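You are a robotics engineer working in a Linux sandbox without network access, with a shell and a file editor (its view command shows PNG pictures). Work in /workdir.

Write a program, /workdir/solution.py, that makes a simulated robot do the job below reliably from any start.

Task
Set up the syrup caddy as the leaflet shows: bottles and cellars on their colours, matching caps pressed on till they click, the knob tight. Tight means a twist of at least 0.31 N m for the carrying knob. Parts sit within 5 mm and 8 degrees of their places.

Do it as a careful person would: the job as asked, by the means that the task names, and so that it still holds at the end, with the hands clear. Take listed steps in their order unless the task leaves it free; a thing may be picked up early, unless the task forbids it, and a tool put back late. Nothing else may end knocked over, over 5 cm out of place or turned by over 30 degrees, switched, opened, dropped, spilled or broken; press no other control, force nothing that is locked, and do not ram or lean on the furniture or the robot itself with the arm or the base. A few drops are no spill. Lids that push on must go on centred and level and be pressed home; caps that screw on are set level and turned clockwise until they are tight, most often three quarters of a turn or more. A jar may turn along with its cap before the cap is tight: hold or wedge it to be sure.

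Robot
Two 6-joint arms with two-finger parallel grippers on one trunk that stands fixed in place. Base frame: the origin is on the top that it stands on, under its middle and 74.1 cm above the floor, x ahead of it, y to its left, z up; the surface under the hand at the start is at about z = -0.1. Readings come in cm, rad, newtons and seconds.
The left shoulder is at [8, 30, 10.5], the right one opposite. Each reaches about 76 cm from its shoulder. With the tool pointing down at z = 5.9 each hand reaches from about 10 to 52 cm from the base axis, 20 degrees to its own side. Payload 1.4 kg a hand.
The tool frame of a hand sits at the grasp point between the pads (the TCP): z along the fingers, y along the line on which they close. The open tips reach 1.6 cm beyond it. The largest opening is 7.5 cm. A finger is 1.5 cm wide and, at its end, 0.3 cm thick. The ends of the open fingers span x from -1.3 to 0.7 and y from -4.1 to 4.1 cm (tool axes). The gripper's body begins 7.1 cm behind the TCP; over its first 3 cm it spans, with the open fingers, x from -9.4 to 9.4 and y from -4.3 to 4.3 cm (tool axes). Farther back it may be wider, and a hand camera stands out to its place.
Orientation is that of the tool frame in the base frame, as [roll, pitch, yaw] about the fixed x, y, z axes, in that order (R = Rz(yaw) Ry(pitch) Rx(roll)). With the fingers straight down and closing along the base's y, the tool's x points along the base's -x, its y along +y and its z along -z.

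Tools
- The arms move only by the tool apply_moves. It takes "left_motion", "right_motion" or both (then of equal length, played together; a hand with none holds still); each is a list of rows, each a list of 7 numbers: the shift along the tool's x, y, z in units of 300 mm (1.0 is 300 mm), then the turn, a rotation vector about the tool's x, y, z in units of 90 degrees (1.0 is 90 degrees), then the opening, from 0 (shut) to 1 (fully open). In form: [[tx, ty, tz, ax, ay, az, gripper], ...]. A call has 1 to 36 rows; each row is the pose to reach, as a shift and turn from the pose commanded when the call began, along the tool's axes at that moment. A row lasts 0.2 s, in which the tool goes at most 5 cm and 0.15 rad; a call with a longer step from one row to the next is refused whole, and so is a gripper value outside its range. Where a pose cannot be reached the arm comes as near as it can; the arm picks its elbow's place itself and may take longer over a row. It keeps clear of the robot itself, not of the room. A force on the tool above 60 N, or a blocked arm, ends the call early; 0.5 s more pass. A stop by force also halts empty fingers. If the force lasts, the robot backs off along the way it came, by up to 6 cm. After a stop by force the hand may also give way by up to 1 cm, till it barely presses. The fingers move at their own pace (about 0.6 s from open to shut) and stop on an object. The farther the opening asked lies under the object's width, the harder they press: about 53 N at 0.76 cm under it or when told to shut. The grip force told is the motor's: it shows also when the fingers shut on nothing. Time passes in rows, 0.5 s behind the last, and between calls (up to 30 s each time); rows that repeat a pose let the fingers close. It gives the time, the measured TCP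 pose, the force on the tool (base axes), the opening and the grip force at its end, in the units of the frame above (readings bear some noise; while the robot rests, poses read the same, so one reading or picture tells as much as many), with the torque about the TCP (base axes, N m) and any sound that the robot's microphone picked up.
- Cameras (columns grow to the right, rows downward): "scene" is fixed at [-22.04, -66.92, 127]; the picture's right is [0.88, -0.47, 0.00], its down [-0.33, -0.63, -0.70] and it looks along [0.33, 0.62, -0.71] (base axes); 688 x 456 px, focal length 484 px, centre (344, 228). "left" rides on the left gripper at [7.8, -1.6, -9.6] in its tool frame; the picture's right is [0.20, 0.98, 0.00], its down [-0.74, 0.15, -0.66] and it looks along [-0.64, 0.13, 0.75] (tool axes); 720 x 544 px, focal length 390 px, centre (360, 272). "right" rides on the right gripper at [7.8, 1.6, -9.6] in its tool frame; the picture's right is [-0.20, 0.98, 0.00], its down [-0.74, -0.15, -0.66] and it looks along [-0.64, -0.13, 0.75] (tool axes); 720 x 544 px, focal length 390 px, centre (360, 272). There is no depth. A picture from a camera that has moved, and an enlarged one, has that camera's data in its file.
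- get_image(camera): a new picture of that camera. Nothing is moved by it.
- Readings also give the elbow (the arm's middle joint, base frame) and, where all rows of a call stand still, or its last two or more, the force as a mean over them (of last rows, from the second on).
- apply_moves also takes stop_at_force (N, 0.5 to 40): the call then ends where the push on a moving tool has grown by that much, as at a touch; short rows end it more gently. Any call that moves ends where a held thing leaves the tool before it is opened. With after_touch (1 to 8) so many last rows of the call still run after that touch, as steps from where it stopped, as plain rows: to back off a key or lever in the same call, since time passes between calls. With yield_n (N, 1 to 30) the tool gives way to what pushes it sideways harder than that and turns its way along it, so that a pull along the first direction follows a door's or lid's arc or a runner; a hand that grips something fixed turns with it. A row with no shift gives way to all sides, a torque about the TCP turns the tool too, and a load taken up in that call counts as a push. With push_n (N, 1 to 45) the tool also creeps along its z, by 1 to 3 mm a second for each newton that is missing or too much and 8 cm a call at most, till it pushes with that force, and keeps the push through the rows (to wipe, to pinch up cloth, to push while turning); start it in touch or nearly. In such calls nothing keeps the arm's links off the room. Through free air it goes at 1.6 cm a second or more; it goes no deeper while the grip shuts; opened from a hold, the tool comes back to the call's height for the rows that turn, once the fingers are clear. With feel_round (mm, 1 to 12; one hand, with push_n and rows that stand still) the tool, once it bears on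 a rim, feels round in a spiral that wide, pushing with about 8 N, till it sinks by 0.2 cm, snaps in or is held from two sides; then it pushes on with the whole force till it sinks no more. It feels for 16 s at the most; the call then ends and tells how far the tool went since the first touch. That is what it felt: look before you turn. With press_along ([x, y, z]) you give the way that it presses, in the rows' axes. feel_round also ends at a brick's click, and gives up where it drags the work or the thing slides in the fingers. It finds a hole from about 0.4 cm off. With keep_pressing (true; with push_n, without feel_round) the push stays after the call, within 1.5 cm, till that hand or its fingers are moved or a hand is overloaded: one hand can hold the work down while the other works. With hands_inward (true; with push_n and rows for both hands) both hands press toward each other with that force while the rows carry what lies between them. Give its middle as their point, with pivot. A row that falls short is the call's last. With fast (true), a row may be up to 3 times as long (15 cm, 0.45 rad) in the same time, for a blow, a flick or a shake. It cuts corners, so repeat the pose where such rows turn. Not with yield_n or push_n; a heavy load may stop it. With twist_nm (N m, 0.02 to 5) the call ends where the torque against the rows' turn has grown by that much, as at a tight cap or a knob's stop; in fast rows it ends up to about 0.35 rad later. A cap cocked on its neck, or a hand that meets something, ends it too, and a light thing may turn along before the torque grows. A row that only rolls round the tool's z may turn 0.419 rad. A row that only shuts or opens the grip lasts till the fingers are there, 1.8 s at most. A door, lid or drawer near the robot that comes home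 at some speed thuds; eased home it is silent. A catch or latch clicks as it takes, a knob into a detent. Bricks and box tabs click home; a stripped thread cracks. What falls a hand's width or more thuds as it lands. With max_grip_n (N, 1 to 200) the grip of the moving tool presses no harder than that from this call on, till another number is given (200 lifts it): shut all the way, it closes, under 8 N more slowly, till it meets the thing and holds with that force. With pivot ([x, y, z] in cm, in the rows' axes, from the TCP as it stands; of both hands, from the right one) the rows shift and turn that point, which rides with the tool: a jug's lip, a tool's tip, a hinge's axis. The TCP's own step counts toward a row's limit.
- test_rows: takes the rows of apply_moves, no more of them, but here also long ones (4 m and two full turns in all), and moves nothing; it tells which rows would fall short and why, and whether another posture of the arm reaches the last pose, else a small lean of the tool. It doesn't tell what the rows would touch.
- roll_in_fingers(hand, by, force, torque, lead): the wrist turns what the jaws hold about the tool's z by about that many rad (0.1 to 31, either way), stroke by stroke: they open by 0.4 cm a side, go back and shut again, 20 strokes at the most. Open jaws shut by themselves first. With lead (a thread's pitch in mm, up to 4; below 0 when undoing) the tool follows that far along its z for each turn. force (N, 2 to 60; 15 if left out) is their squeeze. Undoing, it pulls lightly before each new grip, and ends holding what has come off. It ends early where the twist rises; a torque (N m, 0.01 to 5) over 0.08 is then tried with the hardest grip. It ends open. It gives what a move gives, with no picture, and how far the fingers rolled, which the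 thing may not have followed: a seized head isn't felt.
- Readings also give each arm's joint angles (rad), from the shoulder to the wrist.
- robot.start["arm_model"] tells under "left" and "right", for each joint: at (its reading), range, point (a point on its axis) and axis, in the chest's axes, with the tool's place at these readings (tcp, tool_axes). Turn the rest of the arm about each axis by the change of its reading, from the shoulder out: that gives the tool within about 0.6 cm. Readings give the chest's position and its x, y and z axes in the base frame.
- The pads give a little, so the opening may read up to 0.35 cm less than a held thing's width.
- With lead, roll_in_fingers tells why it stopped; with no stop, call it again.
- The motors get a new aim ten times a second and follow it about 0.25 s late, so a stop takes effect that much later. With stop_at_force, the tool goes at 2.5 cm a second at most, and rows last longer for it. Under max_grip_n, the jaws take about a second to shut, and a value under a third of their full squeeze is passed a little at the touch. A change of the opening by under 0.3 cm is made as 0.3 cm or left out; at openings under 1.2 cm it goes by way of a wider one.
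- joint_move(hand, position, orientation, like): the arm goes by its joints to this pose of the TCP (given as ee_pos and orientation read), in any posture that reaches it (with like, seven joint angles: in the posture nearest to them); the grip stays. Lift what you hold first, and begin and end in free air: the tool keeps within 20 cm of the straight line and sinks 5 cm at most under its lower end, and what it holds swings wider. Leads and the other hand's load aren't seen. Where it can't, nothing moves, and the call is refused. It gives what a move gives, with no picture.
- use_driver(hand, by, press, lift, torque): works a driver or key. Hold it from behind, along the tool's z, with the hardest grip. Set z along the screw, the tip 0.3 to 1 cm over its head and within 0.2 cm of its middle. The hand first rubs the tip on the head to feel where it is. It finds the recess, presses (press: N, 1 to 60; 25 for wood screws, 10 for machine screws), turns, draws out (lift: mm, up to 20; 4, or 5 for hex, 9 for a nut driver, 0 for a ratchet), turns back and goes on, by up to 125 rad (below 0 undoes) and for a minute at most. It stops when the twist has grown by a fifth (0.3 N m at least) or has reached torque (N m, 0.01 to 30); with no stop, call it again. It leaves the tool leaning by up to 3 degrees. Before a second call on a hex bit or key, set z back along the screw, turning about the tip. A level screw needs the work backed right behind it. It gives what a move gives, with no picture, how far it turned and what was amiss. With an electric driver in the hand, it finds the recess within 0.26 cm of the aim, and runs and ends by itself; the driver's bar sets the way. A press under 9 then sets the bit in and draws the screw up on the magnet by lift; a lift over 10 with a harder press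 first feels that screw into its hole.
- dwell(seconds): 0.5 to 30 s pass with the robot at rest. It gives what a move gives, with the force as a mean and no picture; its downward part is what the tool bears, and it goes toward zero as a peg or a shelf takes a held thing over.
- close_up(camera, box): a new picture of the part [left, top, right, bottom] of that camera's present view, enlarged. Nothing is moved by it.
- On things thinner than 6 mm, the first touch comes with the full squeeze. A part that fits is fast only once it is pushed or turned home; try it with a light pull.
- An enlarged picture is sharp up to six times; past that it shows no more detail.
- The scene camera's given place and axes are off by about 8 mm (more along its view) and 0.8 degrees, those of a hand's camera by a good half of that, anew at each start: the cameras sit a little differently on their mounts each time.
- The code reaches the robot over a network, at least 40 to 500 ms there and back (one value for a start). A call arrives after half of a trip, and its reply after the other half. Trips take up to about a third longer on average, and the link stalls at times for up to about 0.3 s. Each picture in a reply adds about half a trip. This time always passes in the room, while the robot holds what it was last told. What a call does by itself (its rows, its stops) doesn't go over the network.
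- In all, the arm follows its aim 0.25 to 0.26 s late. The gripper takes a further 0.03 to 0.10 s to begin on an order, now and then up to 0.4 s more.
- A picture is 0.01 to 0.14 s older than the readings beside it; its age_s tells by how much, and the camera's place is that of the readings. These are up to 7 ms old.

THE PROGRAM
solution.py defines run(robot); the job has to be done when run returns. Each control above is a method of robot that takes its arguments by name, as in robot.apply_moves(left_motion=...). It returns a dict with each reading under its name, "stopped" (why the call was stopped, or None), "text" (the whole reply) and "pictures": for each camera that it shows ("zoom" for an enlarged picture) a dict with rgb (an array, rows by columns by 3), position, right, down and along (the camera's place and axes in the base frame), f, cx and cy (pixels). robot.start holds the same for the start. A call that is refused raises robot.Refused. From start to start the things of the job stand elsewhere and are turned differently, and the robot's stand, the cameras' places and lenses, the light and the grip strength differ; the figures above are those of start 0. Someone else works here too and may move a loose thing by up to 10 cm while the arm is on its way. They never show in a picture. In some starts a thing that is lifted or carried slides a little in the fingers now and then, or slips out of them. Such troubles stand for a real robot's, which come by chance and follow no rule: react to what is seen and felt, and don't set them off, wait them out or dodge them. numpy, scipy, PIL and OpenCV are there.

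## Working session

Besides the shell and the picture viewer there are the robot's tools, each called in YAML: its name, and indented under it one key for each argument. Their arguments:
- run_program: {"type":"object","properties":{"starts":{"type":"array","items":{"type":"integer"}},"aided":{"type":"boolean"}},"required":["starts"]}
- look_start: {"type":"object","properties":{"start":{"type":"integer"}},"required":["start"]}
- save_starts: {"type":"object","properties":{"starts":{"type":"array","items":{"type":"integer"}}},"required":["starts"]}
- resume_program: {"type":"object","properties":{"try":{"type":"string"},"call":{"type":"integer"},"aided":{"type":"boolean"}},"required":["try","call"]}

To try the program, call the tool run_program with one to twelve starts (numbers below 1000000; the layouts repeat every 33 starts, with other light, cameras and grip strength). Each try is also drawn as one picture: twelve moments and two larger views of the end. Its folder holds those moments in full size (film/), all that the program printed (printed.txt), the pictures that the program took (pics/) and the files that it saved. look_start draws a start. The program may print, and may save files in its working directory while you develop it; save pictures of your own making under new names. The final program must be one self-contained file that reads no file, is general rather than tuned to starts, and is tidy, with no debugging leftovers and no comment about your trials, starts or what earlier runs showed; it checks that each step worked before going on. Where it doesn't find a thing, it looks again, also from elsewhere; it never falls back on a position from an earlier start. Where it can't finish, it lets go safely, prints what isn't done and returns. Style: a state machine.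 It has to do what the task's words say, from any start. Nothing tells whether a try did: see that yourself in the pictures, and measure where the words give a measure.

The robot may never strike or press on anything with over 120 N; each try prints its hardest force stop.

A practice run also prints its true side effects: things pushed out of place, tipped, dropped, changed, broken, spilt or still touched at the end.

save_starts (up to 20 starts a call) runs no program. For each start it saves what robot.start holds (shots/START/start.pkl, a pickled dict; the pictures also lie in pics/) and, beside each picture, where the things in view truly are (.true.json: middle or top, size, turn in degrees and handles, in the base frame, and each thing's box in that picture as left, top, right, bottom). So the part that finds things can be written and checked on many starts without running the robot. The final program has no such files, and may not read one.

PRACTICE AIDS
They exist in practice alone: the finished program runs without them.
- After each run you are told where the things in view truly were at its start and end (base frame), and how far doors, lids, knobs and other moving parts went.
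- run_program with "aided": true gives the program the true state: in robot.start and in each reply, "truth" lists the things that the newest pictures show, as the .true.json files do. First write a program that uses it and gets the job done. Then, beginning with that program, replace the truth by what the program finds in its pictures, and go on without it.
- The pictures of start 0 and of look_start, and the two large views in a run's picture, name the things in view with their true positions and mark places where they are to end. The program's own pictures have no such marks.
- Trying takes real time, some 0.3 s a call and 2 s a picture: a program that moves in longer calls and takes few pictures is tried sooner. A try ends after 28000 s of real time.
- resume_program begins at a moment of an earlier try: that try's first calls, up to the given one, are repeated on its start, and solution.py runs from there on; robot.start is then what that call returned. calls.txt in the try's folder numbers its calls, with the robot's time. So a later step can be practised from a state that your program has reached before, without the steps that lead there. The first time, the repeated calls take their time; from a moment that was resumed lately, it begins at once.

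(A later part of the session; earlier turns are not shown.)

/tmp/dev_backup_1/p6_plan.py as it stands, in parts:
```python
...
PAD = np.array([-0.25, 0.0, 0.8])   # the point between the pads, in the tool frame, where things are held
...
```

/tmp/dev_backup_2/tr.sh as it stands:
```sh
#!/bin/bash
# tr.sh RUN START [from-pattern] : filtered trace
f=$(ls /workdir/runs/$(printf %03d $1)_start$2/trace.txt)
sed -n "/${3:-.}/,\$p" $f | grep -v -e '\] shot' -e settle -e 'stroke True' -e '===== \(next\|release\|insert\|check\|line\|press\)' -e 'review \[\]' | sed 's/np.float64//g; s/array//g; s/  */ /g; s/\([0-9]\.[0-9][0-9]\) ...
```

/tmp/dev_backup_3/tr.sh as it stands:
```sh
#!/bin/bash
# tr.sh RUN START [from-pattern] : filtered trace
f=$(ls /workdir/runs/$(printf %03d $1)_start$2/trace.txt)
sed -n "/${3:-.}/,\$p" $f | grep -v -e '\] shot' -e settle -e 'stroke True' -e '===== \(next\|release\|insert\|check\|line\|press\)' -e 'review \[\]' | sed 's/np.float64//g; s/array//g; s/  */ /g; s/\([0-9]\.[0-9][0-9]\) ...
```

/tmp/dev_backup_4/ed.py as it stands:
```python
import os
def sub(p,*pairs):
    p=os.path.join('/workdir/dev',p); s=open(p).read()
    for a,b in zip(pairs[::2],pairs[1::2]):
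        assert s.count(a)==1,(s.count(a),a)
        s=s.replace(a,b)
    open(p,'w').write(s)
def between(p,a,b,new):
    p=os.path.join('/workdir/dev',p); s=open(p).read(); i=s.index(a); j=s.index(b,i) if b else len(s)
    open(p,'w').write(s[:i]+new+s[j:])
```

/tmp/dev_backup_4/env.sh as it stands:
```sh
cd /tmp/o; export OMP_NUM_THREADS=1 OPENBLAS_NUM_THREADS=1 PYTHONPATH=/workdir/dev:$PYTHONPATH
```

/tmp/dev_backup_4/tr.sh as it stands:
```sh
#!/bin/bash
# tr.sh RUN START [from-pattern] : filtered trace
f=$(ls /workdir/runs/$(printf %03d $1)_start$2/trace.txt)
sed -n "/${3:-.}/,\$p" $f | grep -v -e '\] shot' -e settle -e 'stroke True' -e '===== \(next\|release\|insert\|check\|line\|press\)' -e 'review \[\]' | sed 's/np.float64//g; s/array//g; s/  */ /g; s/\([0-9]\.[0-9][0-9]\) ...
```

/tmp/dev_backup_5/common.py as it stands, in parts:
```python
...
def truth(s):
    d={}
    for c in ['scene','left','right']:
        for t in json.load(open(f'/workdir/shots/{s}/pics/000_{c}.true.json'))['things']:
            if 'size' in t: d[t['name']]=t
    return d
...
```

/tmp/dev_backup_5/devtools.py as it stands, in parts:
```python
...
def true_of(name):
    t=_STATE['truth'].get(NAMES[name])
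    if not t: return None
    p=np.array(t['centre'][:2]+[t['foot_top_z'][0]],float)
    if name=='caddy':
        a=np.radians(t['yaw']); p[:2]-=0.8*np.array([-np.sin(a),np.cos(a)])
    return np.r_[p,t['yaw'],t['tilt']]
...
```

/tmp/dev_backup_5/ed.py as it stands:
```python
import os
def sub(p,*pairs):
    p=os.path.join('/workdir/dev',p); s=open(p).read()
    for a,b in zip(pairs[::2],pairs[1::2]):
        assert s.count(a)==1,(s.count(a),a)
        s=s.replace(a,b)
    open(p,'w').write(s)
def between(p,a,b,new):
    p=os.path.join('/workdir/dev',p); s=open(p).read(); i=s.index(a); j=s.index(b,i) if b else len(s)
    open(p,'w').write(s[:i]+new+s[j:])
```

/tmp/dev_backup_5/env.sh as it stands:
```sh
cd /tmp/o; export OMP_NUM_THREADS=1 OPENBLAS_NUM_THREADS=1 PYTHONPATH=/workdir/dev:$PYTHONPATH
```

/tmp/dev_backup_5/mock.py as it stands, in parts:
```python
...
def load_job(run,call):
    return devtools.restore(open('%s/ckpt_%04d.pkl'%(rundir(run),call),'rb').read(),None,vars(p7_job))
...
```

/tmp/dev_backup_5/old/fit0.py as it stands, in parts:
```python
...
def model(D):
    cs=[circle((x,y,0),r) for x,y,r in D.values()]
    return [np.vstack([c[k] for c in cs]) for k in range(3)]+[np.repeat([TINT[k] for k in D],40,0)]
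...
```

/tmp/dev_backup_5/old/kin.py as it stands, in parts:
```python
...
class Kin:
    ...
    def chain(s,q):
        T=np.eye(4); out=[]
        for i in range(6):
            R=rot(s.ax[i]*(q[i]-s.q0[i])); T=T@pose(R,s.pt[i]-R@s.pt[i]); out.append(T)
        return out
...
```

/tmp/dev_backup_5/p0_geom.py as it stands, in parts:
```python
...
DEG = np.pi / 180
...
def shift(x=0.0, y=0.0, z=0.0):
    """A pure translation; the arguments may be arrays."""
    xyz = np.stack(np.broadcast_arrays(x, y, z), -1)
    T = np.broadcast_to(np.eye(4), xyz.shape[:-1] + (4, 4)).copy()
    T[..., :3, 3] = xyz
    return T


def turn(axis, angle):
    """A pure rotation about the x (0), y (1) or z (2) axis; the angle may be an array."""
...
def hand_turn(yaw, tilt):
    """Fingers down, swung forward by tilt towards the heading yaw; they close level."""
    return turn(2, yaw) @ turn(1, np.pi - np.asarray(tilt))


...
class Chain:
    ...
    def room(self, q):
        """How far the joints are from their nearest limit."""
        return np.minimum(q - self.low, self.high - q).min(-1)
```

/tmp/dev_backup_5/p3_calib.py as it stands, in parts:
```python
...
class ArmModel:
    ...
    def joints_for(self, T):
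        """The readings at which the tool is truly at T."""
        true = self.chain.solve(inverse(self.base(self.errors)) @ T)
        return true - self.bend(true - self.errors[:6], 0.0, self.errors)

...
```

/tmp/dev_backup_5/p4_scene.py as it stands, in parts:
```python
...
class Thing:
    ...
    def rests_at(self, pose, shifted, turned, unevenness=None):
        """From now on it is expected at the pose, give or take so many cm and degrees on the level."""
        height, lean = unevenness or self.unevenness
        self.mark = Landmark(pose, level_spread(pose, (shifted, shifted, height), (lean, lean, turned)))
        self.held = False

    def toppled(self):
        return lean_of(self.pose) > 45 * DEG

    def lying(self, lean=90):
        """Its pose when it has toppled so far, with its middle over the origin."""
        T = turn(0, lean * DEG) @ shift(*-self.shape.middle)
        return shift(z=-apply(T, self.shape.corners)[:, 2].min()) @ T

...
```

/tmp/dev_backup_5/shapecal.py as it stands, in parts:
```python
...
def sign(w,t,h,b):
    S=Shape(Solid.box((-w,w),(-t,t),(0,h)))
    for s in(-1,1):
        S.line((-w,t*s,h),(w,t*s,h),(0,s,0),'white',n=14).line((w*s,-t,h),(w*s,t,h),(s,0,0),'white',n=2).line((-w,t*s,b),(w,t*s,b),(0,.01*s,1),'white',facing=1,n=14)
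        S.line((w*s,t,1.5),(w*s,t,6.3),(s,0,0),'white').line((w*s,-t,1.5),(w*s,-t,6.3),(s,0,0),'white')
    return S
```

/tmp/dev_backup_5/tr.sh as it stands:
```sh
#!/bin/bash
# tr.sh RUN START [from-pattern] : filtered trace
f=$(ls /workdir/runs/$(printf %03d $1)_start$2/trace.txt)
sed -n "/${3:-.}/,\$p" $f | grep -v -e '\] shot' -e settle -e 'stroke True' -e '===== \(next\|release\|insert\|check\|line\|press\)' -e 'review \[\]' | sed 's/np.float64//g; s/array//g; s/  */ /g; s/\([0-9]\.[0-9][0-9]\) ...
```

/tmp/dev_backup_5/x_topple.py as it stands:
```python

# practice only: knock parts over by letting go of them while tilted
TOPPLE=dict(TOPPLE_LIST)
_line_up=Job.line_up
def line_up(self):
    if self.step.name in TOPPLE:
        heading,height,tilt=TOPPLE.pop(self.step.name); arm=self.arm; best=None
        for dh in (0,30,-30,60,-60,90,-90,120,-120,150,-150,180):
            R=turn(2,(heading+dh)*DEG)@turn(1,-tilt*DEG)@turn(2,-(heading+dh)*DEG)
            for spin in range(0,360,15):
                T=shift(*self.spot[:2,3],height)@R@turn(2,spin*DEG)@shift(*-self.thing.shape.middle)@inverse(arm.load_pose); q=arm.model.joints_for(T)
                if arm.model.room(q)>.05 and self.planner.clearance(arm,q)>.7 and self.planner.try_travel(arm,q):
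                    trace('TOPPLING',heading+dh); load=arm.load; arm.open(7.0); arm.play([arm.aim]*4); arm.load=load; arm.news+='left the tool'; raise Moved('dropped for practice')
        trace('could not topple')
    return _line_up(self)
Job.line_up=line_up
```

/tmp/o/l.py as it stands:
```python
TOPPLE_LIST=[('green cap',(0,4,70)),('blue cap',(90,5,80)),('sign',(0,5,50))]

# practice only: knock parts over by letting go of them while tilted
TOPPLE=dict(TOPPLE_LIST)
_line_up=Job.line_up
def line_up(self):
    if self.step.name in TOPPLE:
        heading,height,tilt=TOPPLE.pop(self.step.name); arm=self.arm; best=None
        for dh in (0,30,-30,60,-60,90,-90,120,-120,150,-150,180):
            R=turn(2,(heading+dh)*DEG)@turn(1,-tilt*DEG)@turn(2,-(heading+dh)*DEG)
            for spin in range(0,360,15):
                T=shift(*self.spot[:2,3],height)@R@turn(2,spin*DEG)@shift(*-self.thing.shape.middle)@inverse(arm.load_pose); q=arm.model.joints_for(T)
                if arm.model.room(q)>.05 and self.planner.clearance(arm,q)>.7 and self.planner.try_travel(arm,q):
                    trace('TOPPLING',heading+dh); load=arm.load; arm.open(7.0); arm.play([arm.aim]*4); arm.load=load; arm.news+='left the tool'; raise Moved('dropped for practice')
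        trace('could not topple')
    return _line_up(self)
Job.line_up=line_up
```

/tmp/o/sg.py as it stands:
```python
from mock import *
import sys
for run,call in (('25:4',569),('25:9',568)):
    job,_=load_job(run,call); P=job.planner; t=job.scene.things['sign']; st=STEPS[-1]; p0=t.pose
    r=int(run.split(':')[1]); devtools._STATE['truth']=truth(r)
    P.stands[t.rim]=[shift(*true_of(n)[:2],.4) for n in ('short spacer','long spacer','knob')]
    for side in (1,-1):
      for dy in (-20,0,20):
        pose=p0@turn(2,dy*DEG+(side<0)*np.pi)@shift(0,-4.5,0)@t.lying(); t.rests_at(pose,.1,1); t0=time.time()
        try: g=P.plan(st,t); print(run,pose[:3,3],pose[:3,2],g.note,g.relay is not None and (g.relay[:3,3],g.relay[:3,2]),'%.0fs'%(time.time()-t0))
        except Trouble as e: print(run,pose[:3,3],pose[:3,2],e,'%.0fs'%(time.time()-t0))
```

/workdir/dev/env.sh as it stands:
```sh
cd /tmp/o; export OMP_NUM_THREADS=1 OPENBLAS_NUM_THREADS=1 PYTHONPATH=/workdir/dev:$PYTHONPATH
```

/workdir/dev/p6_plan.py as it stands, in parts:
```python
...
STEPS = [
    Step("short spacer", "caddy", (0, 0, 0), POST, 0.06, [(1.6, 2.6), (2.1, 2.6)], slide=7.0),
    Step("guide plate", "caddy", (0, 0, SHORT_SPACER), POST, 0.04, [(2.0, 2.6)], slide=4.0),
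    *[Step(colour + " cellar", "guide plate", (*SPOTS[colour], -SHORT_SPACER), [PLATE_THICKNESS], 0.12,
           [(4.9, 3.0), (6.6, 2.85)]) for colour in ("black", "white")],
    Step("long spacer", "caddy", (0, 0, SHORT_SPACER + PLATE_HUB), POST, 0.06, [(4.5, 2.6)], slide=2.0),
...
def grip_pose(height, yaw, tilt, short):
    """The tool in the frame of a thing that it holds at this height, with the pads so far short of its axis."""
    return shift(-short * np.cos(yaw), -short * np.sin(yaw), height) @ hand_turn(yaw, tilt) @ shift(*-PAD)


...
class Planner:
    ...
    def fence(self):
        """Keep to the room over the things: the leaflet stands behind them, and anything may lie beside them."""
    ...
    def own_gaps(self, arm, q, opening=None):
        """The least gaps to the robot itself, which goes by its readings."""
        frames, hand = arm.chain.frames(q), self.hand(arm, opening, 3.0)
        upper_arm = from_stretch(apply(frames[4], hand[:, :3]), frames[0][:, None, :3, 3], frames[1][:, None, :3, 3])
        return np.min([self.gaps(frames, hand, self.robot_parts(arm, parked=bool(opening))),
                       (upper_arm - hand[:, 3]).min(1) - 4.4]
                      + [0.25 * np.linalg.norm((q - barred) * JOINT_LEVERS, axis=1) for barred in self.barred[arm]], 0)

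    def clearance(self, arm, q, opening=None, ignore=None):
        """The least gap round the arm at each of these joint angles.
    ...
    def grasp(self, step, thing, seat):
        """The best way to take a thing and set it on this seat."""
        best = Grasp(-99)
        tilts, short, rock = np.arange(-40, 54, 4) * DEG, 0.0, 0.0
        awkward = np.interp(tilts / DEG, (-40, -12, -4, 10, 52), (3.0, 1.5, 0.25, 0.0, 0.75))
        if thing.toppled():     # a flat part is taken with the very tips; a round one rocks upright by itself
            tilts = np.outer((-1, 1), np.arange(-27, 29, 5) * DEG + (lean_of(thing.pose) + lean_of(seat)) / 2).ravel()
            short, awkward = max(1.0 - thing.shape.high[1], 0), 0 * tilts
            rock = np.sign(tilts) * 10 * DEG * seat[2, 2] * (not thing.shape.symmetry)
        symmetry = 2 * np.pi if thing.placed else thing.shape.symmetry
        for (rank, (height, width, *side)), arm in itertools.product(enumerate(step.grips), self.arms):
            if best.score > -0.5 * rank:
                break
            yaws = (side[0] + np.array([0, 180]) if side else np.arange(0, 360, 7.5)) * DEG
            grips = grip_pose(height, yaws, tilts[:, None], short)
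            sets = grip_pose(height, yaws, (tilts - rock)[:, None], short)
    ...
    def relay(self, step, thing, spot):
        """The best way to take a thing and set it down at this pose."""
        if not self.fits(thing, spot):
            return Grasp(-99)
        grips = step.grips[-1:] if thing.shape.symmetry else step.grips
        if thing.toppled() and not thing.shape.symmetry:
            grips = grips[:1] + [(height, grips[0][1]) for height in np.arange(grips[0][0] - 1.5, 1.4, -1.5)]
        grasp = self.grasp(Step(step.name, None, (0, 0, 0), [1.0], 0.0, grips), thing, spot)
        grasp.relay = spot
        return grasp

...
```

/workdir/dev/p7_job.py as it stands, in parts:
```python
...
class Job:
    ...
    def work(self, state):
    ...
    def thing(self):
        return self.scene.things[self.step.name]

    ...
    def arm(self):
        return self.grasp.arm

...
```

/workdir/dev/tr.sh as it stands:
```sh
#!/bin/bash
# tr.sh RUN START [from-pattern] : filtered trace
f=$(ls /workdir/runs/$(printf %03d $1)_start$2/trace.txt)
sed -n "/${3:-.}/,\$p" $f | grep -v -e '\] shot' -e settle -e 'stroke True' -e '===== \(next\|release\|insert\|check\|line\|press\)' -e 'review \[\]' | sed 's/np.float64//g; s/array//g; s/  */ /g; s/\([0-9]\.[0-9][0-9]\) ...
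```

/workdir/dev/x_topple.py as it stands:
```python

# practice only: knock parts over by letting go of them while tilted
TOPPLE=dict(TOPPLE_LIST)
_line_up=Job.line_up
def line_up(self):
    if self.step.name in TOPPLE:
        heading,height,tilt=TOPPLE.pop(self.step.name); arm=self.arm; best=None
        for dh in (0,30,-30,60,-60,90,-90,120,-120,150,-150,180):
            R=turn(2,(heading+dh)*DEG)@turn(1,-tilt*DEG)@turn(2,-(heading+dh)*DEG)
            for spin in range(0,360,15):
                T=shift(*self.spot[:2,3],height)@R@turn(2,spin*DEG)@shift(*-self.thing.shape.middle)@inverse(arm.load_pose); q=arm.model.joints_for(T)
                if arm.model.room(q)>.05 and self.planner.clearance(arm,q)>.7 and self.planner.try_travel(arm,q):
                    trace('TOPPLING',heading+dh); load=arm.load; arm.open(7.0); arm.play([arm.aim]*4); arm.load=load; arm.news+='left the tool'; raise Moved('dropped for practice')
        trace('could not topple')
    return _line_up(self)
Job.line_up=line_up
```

```bash
. /workdir/dev/env.sh; sed -i 's/t.rests_at(pose,.1,1); t0/t.rests_at(pose,.1,1); P.bare=[]; P.fence(); t0/' /tmp/o/sg.py; python /tmp/o/sg.py
```

```text
25:4 [ 27.57 -39.51   0.6 ] [ 0.98 -0.22 -0.  ] right rank 0 score -1.32 tilt 73 take -0.45 set -0.86 slide 0.0 (array([ 36.25, -26.95,   0.6 ]), array([-0.71, -0.71,  0.  ])) 2s
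25:4 [ 27.58 -39.25   0.6 ] [ 0.99  0.13 -0.  ] right rank 0 score -1.16 tilt 68 take -0.55 set -0.61 slide 0.0 (array([ 33.6, -29.6,   0.4]), array([0., 0., 1.])) 0s
25:4 [ 27.5 -39.    0.6] [ 0.89  0.46 -0.  ] right rank 2 score -2.27 tilt 63 take -0.63 set -0.64 slide 0.0 False 0s
25:4 [ 26.1  -39.18   0.61] [-0.98  0.22  0.  ] no hand can take the sign to its place 2s
25:4 [ 26.09 -39.44   0.61] [-0.99 -0.13  0.  ] no hand can take the sign to its place 2s
25:4 [ 26.17 -39.69   0.61] [-0.89 -0.46  0.  ] right rank 0 score -0.86 tilt 88 take -0.43 set -0.43 slide 0.0 (array([ 33.6 , -25.85,   0.6 ]), array([ 0., -1.,  0.])) 2s
25:9 [ 29.61 -24.59   0.59] [ 0.96 -0.27  0.  ] right rank 0 score -1.26 tilt 68 take -0.56 set -0.71 slide 0.0 (array([ 35.6, -24.6,   0.4]), array([0., 0., 1.])) 0s
25:9 [ 29.63 -24.33   0.59] [1.   0.08 0.  ] right rank 0 score -1.23 tilt 68 take -0.53 set -0.71 slide 0.0 (array([ 35.6, -24.6,   0.4]), array([0., 0., 1.])) 0s
25:9 [ 29.56 -24.08   0.59] [0.91 0.42 0.  ] right rank 0 score -1.23 tilt 68 take -0.52 set -0.71 slide 0.0 (array([ 35.6, -24.6,   0.4]), array([0., 0., 1.])) 0s
25:9 [ 28.16 -24.19   0.59] [-0.96  0.27 -0.  ] no hand can take the sign to its place 4s
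25:9 [ 28.14 -24.45   0.59] [-1.   -0.08 -0.  ] no hand can take the sign to its place 2s
25:9 [ 28.2  -24.71   0.59] [-0.91 -0.42 -0.  ] no hand can take the sign to its place 2s
```

```bash
cd /workdir/dev; python - <<'E'
from ed import *
sub('p6_plan.py','''        if thing.toppled() and not thing.shape.symmetry:
            grips = grips[:1] + [(height, grips[0][1]) for height in np.arange(grips[0][0] - 1.5, 1.4, -1.5)]
''','''        if thing.toppled():
            grips = grips[:1] + [(height, *grips[0][1:]) for height in np.arange(grips[0][0] - 1.5, 1.4, -1.5)]
''')
E
. /workdir/dev/env.sh; python /tmp/o/sg.py
```

```text
25:4 [ 27.57 -39.51   0.6 ] [ 0.98 -0.22 -0.  ] right rank 0 score -1.32 tilt 73 take -0.45 set -0.86 slide 0.0 (array([ 36.25, -26.95,   0.6 ]), array([-0.71, -0.71,  0.  ])) 7s
25:4 [ 27.58 -39.25   0.6 ] [ 0.99  0.13 -0.  ] right rank 0 score -1.16 tilt 68 take -0.55 set -0.61 slide 0.0 (array([ 33.6, -29.6,   0.4]), array([0., 0., 1.])) 1s
25:4 [ 27.5 -39.    0.6] [ 0.89  0.46 -0.  ] right rank 2 score -2.27 tilt 63 take -0.63 set -0.64 slide 0.0 False 0s
25:4 [ 26.1  -39.18   0.61] [-0.98  0.22  0.  ] no hand can take the sign to its place 5s
25:4 [ 26.09 -39.44   0.61] [-0.99 -0.13  0.  ] no hand can take the sign to its place 7s
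25:4 [ 26.17 -39.69   0.61] [-0.89 -0.46  0.  ] right rank 0 score -0.86 tilt 88 take -0.43 set -0.43 slide 0.0 (array([ 33.6 , -25.85,   0.6 ]), array([ 0., -1.,  0.])) 9s
25:9 [ 29.61 -24.59   0.59] [ 0.96 -0.27  0.  ] right rank 0 score -1.26 tilt 68 take -0.56 set -0.71 slide 0.0 (array([ 35.6, -24.6,   0.4]), array([0., 0., 1.])) 1s
25:9 [ 29.63 -24.33   0.59] [1.   0.08 0.  ] right rank 0 score -1.23 tilt 68 take -0.53 set -0.71 slide 0.0 (array([ 35.6, -24.6,   0.4]), array([0., 0., 1.])) 1s
25:9 [ 29.56 -24.08   0.59] [0.91 0.42 0.  ] right rank 0 score -1.23 tilt 68 take -0.52 set -0.71 slide 0.0 (array([ 35.6, -24.6,   0.4]), array([0., 0., 1.])) 1s
25:9 [ 28.16 -24.19   0.59] [-0.96  0.27 -0.  ] right rank 2 score -4.06 tilt 58 take -1.24 set -1.82 slide 0.0 (array([ 34.4, -19.5,   0.4]), array([0., 0., 1.])) 16s
25:9 [ 28.14 -24.45   0.59] [-1.   -0.08 -0.  ] no hand can take the sign to its place 7s
25:9 [ 28.2  -24.71   0.59] [-0.91 -0.42 -0.  ] no hand can take the sign to its place 7s
```

```bash
. /workdir/dev/env.sh; cat > /tmp/o/sg2.py <<'E'
from mock import *
job,_=load_job('25:4',569); P=job.planner; t=job.scene.things['sign']; st=STEPS[-1]; p0=t.pose
devtools._STATE['truth']=truth(4)
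P.stands[t.rim]=[shift(*true_of(n)[:2],.4) for n in ('short spacer','long spacer','knob')]
pose=p0@turn(2,np.pi)@shift(0,-4.5,0)@t.lying(); t.rests_at(pose,.1,1); P.fence(); arm=job.arms[1]; print(arm.chain.foot,arm.chain.low,arm.chain.high,P.bare)
for h in (6.9,3.9):
 for yaw in (90,270):
  for tilt in (-110,-100,-90,-80,-70,70,80,90,100,110):
    T=pose@grip_pose(h,yaw*DEG,tilt*DEG,.8); q=arm.model.joints_for(T)
    if T[2,2]<0 and arm.model.room(q)>-.2: print(h,yaw,tilt,T[:3,3],T[:3,2],q,arm.model.room(q).round(2),P.clearance(arm,q,7.5,t).round(2),P.own_gaps(arm,q[None],7.5))
E
python /tmp/o/sg2.py
```

```text
[  5.99 -29.99   0.  ] [-2.4  -1.54  0.44 -1.54 -1.54 -2.06] [2.4  2.06 3.05 1.54 1.54 2.06] [array([ 22.37, -39.94,   0.41])]
6.9 90 -110 [ 19.29 -40.35   0.66] [-0.34 -0.05 -0.94] [-0.37  0.21  2.24  1.04  0.16 -0.45] 0.5 -0.92 [3.98]
6.9 90 -100 [ 19.14 -40.36   0.65] [-0.17 -0.02 -0.98] [-0.43  0.04  2.34  0.94  0.09 -0.53] 0.6 -1.04 [3.45]
6.9 90 -90 [ 19.   -40.38   0.62] [-0. -0. -1.] [-0.51 -0.12  2.45  0.85 -0.   -0.62] 0.59 -1.13 [2.8]
6.9 90 -80 [ 18.87 -40.4    0.57] [ 0.17  0.02 -0.99] [-0.61 -0.28  2.55  0.77 -0.12 -0.71] 0.49 -1.19 [2.45]
6.9 90 -70 [ 18.75 -40.42   0.49] [ 0.34  0.04 -0.94] [-0.74 -0.41  2.64  0.72 -0.27 -0.82] 0.4 -1.22 [0.16]
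6.9 270 70 [ 19.21 -40.35   2.26] [ 0.34  0.04 -0.94] [-1.24 -0.52  2.73  0.89 -0.34  1.8 ] 0.26 -0.76 [-0.76]
6.9 270 80 [ 19.36 -40.34   2.25] [ 0.17  0.02 -0.99] [-1.04 -0.5   2.66  0.94 -0.16  2.  ] 0.06 0.46 [0.46]
6.9 270 90 [ 19.5  -40.32   2.22] [-0. -0. -1.] [-0.85 -0.42  2.58  1.01  0.    2.18] -0.12 0.12 [0.12]
3.9 90 -110 [ 22.26 -39.95   0.65] [-0.34 -0.05 -0.94] [-0.32  0.3   2.12  1.07  0.15 -0.4 ] 0.46 -0.91 [4.]
3.9 90 -100 [ 22.12 -39.97   0.65] [-0.17 -0.02 -0.98] [-0.37  0.13  2.24  0.95  0.08 -0.47] 0.58 -0.87 [4.]
3.9 90 -90 [ 21.98 -39.99   0.62] [-0. -0. -1.] [-0.43 -0.03  2.36  0.84 -0.   -0.54] 0.67 -0.79 [3.88]
3.9 90 -80 [ 21.84 -40.01   0.56] [ 0.17  0.02 -0.99] [-0.51 -0.18  2.47  0.74 -0.11 -0.61] 0.56 -0.91 [3.15]
3.9 90 -70 [ 21.72 -40.02   0.48] [ 0.34  0.04 -0.94] [-0.62 -0.32  2.58  0.65 -0.24 -0.69] 0.45 -1.0 [1.19]
3.9 270 70 [ 22.19 -39.96   2.25] [ 0.34  0.04 -0.94] [-1.02 -0.5   2.72  0.79 -0.32  2.03] 0.03 -0.26 [1.26]
3.9 270 80 [ 22.33 -39.94   2.25] [ 0.17  0.02 -0.99] [-0.85 -0.44  2.63  0.88 -0.15  2.19] -0.13 0.73 [1.75]
```

```bash
cd /workdir/dev; python - <<'E'
from ed import *
sub('p6_plan.py','''    return shift(-short * np.cos(yaw), -short * np.sin(yaw), height) @ hand_turn(yaw, tilt) @ shift(*-PAD)
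''','''    return turn(2, yaw) @ shift(x=-short * np.sign(tilt), z=height) @ hand_turn(0, tilt) @ shift(*-PAD)
''')
E
. /workdir/dev/env.sh; python /tmp/o/sg.py; cd /workdir/dev; python build.py dev resume 32:4 712
```

```text
25:4 [ 27.57 -39.51   0.6 ] [ 0.98 -0.22 -0.  ] right rank 0 score -1.32 tilt 73 take -0.45 set -0.86 slide 0.0 (array([ 36.25, -26.95,   0.6 ]), array([-0.71, -0.71,  0.  ])) 7s
25:4 [ 27.58 -39.25   0.6 ] [ 0.99  0.13 -0.  ] right rank 0 score -1.16 tilt 68 take -0.55 set -0.61 slide 0.0 (array([ 33.6, -29.6,   0.4]), array([0., 0., 1.])) 1s
25:4 [ 27.5 -39.    0.6] [ 0.89  0.46 -0.  ] right rank 2 score -2.27 tilt 63 take -0.63 set -0.64 slide 0.0 False 0s
25:4 [ 26.1  -39.18   0.61] [-0.98  0.22  0.  ] right rank 0 score -0.78 tilt -98 take -0.39 set -0.39 slide 0.0 (array([ 37.35, -29.6 ,   0.6 ]), array([-1.,  0.,  0.])) 3s
25:4 [ 26.09 -39.44   0.61] [-0.99 -0.13  0.  ] right rank 0 score -2.63 tilt -68 take -0.96 set -1.67 slide 0.0 (array([ 33.6, -29.6,   0.4]), array([0., 0., 1.])) 1s
25:4 [ 26.17 -39.69   0.61] [-0.89 -0.46  0.  ] right rank 2 score -2.80 tilt -63 take -1.16 set -0.63 slide 0.0 False 0s
25:9 [ 29.61 -24.59   0.59] [ 0.96 -0.27  0.  ] right rank 0 score -1.26 tilt 68 take -0.56 set -0.71 slide 0.0 (array([ 35.6, -24.6,   0.4]), array([0., 0., 1.])) 1s
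25:9 [ 29.63 -24.33   0.59] [1.   0.08 0.  ] right rank 0 score -1.23 tilt 68 take -0.53 set -0.71 slide 0.0 (array([ 35.6, -24.6,   0.4]), array([0., 0., 1.])) 1s
25:9 [ 29.56 -24.08   0.59] [0.91 0.42 0.  ] right rank 0 score -1.23 tilt 68 take -0.52 set -0.71 slide 0.0 (array([ 35.6, -24.6,   0.4]), array([0., 0., 1.])) 1s
25:9 [ 28.16 -24.19   0.59] [-0.96  0.27 -0.  ] right rank 0 score -1.65 tilt -63 take -1.16 set -0.50 slide 0.0 (array([ 35.6, -24.6,   0.4]), array([0., 0., 1.])) 2s
25:9 [ 28.14 -24.45   0.59] [-1.   -0.08 -0.  ] right rank 0 score -0.78 tilt -93 take -0.39 set -0.39 slide 0.0 (array([ 38.15, -19.5 ,   0.6 ]), array([-1.,  0.,  0.])) 5s
25:9 [ 28.2  -24.71   0.59] [-0.91 -0.42 -0.  ] right rank 0 score -0.80 tilt -98 take -0.39 set -0.41 slide 0.0 (array([ 38.15, -19.5 ,   0.6 ]), array([-1.,  0.,  0.])) 4s
try 032_start4 call 712
2340 lines
```

resume_program:
  try: "032_start4"
  call: 712
  aided: true

```text
start 4: the program ran to its end; ended at 1526 s after 28 calls; force stops 0; side effects: none; picture: runs/033_start4/film.png
truly, at the start (base frame, cm): syrup caddy base middle [26.3, -12.2, 7.1], turned -176.0 degrees; maple syrup bottle middle [39.9, 9.4, 5.0], turned -82.0 degrees; cherry syrup bottle middle [39.7, 22.6, 5.0], turned -79.0 degrees; blueberry syrup bottle middle [38.9, 16.3, 5.0], turned -82.0 degrees; apple syrup bottle middle [32.2, 18.9, 5.0], turned -82.0 degrees; small salt cellar middle [20.7, 20.9, 3.9], turned 113.0 degrees; small pepper cellar middle [22.5, 8.7, 3.9], turned -63.0 degrees; guide plate middle [43.4, -32.5, 2.7], turned -82.0 degrees; short spacer middle [30.1, -24.4, 1.5], turned 32.0 degrees; long spacer middle [33.6, -29.6, 3.3], turned -102.0 degrees; hotcake sign middle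 [26.9, -39.4, 4.0], turned -82.0 degrees; yellow pour cap middle [26.1, 21.6, 1.9], turned -82.0 degrees; red pour cap middle [28.0, 7.7, 1.9], turned -82.0 degrees; green pour cap middle [33.5, 11.5, 1.9], turned -82.0 degrees; carrying knob middle [30.8, -40.5, 2.2], turned -3.0 degrees; brown drying tray middle [36.7, -33.5, 0.6], turned -82.0 degrees
truly, at the end (base frame, cm): syrup caddy base middle [26.3, -12.1, 7.1], turned -177.0 degrees; maple syrup bottle middle [32.1, -7.9, 5.8], turned -94.0 degrees; cherry syrup bottle middle [20.2, -8.3, 5.8], turned -173.0 degrees; blueberry syrup bottle middle [32.4, -14.2, 5.8], turned -34.0 degrees; small pepper cellar middle [26.4, -15.5, 4.7], turned -44.0 degrees; guide plate middle [26.2, -11.3, 5.2], turned 3.0 degrees; long spacer middle [26.3, -11.2, 9.8], turned -84.0 degrees; hotcake sign middle [26.7, -19.2, 4.8], turned -177.0 degrees; yellow pour cap middle [32.1, -7.9, 11.1], turned -117.0 degrees; blue pour cap middle [32.4, -14.2, 11.1], turned 54.0 degrees; carrying knob middle [26.2, -11.3, 14.8], turned 42.0 degrees; red napkin middle [20.9, 41.1, 1.2], its own corners [[16.9, 43.4, -0.1], [14.2, 34.3, 1.1], [21.0, 26.6, 0.0], [31.3, 50.4, -0.1]], 37% lying open; grey drying tray middle [30.0, 15.1, 0.4], turned -82.0 degrees; teal t-shirt middle [32.2, -59.5, 2.0], its own corners (two of the hem, then the upper outer ends) [[29.2, -54.8, 0.1], [32.8, -59.8, 0.0], [26.5, -63.6, -0.1], [43.0, -53.6, 0.0]], the middle of its top edge [36.3, -63.5, 0.0], 22% lying open; brown drying tray middle [36.7, -33.5, 0.6], turned -82.0 degrees
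The caddy is set up.
```

```bash
cd /workdir/dev; sed -i 's/heading,height,tilt=TOPPLE.pop(self.step.name)/heading,height,tilt,*off=TOPPLE.pop(self.step.name); off=np.array(off or (0,0))/; s/shift(\*self.spot\[:2,3\],height)/shift(*self.spot[:2,3]+off,height)/' x_topple.py
echo "TOPPLE_LIST=[('sign',(0,5,50,6,6))]" > /tmp/o/l.py; cat x_topple.py >> /tmp/o/l.py; cat >> /tmp/o/l.py <<'E'

def experiment(job,label):
    job.planner.stands[1.6]=[shift(x,y,.4) for x,y in ((30.1,-24.4),(33.6,-29.6),(30.8,-40.5))]
    job.work(getattr(job,label))
E
python build.py dev resume 32:4 699 /tmp/o/l.py; . /workdir/dev/env.sh; (python /workdir/dev/t4.py 0 1 2 3 4 5 6 7 8 9 10 11 12 13 14 15 16 17 18 19 > /tmp/o/t4.txt 2>&1 &) 
```

```text
try 032_start4 call 699
2361 lines
```

resume_program:
  try: "032_start4"
  call: 699
  aided: true

```text
start 4: the program ran to its end; ended at 1570 s after 68 calls; force stops 0; side effects: none; picture: runs/034_start4/film.png
truly, at the start (base frame, cm): syrup caddy base middle [26.3, -12.2, 7.1], turned -176.0 degrees; maple syrup bottle middle [39.9, 9.4, 5.0], turned -82.0 degrees; cherry syrup bottle middle [39.7, 22.6, 5.0], turned -79.0 degrees; blueberry syrup bottle middle [38.9, 16.3, 5.0], turned -82.0 degrees; apple syrup bottle middle [32.2, 18.9, 5.0], turned -82.0 degrees; small salt cellar middle [20.7, 20.9, 3.9], turned 113.0 degrees; small pepper cellar middle [22.5, 8.7, 3.9], turned -63.0 degrees; guide plate middle [43.4, -32.5, 2.7], turned -82.0 degrees; short spacer middle [30.1, -24.4, 1.5], turned 32.0 degrees; long spacer middle [33.6, -29.6, 3.3], turned -102.0 degrees; hotcake sign middle [26.9, -39.4, 4.0], turned -82.0 degrees; yellow pour cap middle [26.1, 21.6, 1.9], turned -82.0 degrees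; red pour cap middle [28.0, 7.7, 1.9], turned -82.0 degrees; green pour cap middle [33.5, 11.5, 1.9], turned -82.0 degrees; carrying knob middle [30.8, -40.5, 2.2], turned -3.0 degrees; brown drying tray middle [36.7, -33.5, 0.6], turned -82.0 degrees
truly, at the end (base frame, cm): syrup caddy base middle [26.3, -12.1, 7.1], turned -177.0 degrees; maple syrup bottle middle [32.1, -7.9, 5.8], turned -94.0 degrees; cherry syrup bottle middle [20.2, -8.3, 5.8], turned -173.0 degrees; blueberry syrup bottle middle [32.4, -14.2, 5.8], turned -34.0 degrees; small pepper cellar middle [26.4, -15.5, 4.7], turned -44.0 degrees; guide plate middle [26.2, -11.3, 5.2], turned 3.0 degrees; long spacer middle [26.3, -11.2, 9.8], turned -84.0 degrees; hotcake sign middle [26.6, -19.0, 4.8], turned -176.0 degrees; yellow pour cap middle [32.1, -7.9, 11.1], turned -117.0 degrees; blue pour cap middle [32.4, -14.2, 11.1], turned 54.0 degrees; carrying knob middle [26.2, -11.3, 14.8], turned 42.0 degrees; red napkin middle [20.9, 41.1, 1.2], its own corners [[16.9, 43.4, -0.1], [14.2, 34.3, 1.1], [21.0, 26.6, 0.0], [31.3, 50.4, -0.1]], 37% lying open; grey drying tray middle [30.0, 15.1, 0.4], turned -82.0 degrees; teal t-shirt middle [32.2, -59.5, 2.0], its own corners (two of the hem, then the upper outer ends) [[29.2, -54.8, 0.1], [32.8, -59.8, 0.0], [26.5, -63.6, -0.1], [43.0, -53.6, 0.0]], the middle of its top edge [36.3, -63.5, 0.0], 22% lying open; brown drying tray middle [36.7, -33.5, 0.6], turned -82.0 degrees
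line_up: dropped for practice
The caddy is set up.
```

```bash
cd /workdir/dev; W=230 ./tr.sh 34 4 | grep -v '\] \(follow\|find\|memory\|press\|at \(green\|blue\)\)' | head -60; sleep 420; cat /tmp/o/t4.txt | cut -c1-250
```

```text
[699|1430|1] ===== pick sign
[699|1430|1] grasp right rank 0 score -0.51 tilt 8 take -0.07 set -0.40 slide 0.0 False
[701|1434|2] hover (84, 0.96) [ 0.01 -0. 0.01 -0. 0. -0. ]
[703|1436|2] hover (84, 0.96) [-0.03 0.03 0. 0. -0. 0. ]
[706|1441|2] gripped 0.34 0.40 29.10 [ 0.01 0.07 -0.13]
[708|1446|2] TOPPLING 0
[710|1449|2] TROUBLE line_up dropped for practice [ 31.7 -32.2 0.2 -95. 50. ]
[710|1449|2] ===== recover sign
[712|1453|2] ===== survey sign
[712|1453|2] toppled sign []
[718|1464|25] toppled sign [(0.84, [26.8, -31.3, 0.9], [1.0, -0.1, 0.0]), (0.8, [26.8, -31.4, 0.5], [1.0, -0.1, 0.0]), (0.8, [26.8, -31.4, 0.5], [1.0, -0.1, 0.0]), (0.79, [26.8, -31.4, 0.5], [1.0, -0.1, 0.0]), (0.79, [26.8, -31.4,
[718|1464|26] at sign [ 26.94 -31.44 0.54 81.72] [ 30.7 -31.9 0.2 -98. 90. ]
[718|1464|26] ===== pick sign
[718|1464|27] grasp right rank 0 score -1.26 tilt 68 take -0.68 set -0.58 slide 0.0 [ 33.6 -29.6]
[720|1490|27] hover (66, 0.87) [-0.01 0.04 0.04 -0. -0. -0. ]
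[723|1495|27] gripped 5.88 6.00 26.80 [-0.15 0. 0.13]
[724|1497|27] ===== set_down sign
[728|1506|27] ===== pick sign
[728|1506|28] grasp right rank 0 score -0.50 tilt 8 take -0.08 set -0.38 slide 0.0 False
[730|1510|28] hover (84, 0.85) [-0. -0.02 -0.02 0. 0. 0. ]
[732|1513|29] hover (84, 0.95) [ 0. -0.02 -0.02 0. 0. 0. ]
[735|1518|29] gripped 0.34 0.40 29.50 [-0.03 0.06 -0.26]
[738|1524|29] in hand (38, 0.97, ([-0.09, 0.01, 0.02, 0.19, -0.15, 0.76])) (38, 1.0, ([-0.18, -0.01, 0.21, 0.09, 0.26, 0.67])) [ 26.9 -18.7 3.4 -177. 180. ]
[741|1528|30] in hand (38, 0.97, ([-0.01, -0.01, 0.02, 0.04, 0.01, 0.09])) (38, 0.97, ([-0.07, -0.02, 0.14, -0.03, 0.31, 0.02])) [ 26.7 -18.7 3.3 -176. 180. ]
[741|1528|31] corner -1 1.48 1.51
[745|1536|31] peck 0 [0. 0.] [-0.03 0.03 0.41] [-0. 0.08 0. ] [-0.2 1.1 8.9]
[749|1542|31] peck 1 [-0.05 0.04] [-0.06 0.05 0.26] [-0.01 0.06 0.06] [1. 1.1 7.2]
[753|1548|31] peck 2 [ 0.01 -0.09] [ 0.11 -0.12 0.26] [ 0.05 -0.07 0.06] [0.1 0.4 6.1]
[757|1553|31] peck 3 [0.07 0.09] [0.09 0.16 0.19] [0. 0.13 0.03] [-0.2 0.4 8.5]
[761|1559|31] peck 4 [-0.13 -0.02] [-0.06 -0.12 0.07] [-0.11 -0.1 -0.58] [1.5 1.3 2. ]
[762|1562|31] stood [ 0.02 -0.04 -0.8 ] [ 0.3 -0.4 0. ]
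[763|1563|31] down 0.00 [ 0.11 -0.04 0.16] [-0.3 0.9 -0.5]
[766|1566|32] check (81, 0.83) [0.06 0.02 0. ] 0.36 [ 26.6 -19. 1. -176. 180. ] [ 26.26 -11.3 -0.2 -177. 0. ]
[766|1566|33] ===== finish None
[767|1570|33] ===== report None
0 24s/4s 
1 21s/2s 
2 23s/2s shsp:L12/1.4s6
3 25s/3s shsp:R'28/2.2s6
4 33s/3s shsp:R'12/1.5s6
5 27s/2s reca:L'0/1.3
6 20s/3s losp:L48/1.5
7 34s/2s 
8 22s/4s 
9 22s/2s shsp:R'20/1.7s6
10 23s/2s shsp:L'16/2.3s6
11 22s/2s 
12 21s/2s shsp:L44/1.8s4
13 28s/3s shsp:R'16/1.6s6
14 36s/3s whce:L8/4.0RELAY whce:R16/2.5 yebo:R'48/1.5 reca:L'20/1.4 yeca:L28/1.7
15 26s/3s si:R'36/1.9
16 21s/3s 
17 29s/3s 
18 33s/6s rebo:R'28/1.2!!True reca:R'12/1.9
19 31s/4s blbo:L'24/1.7
```

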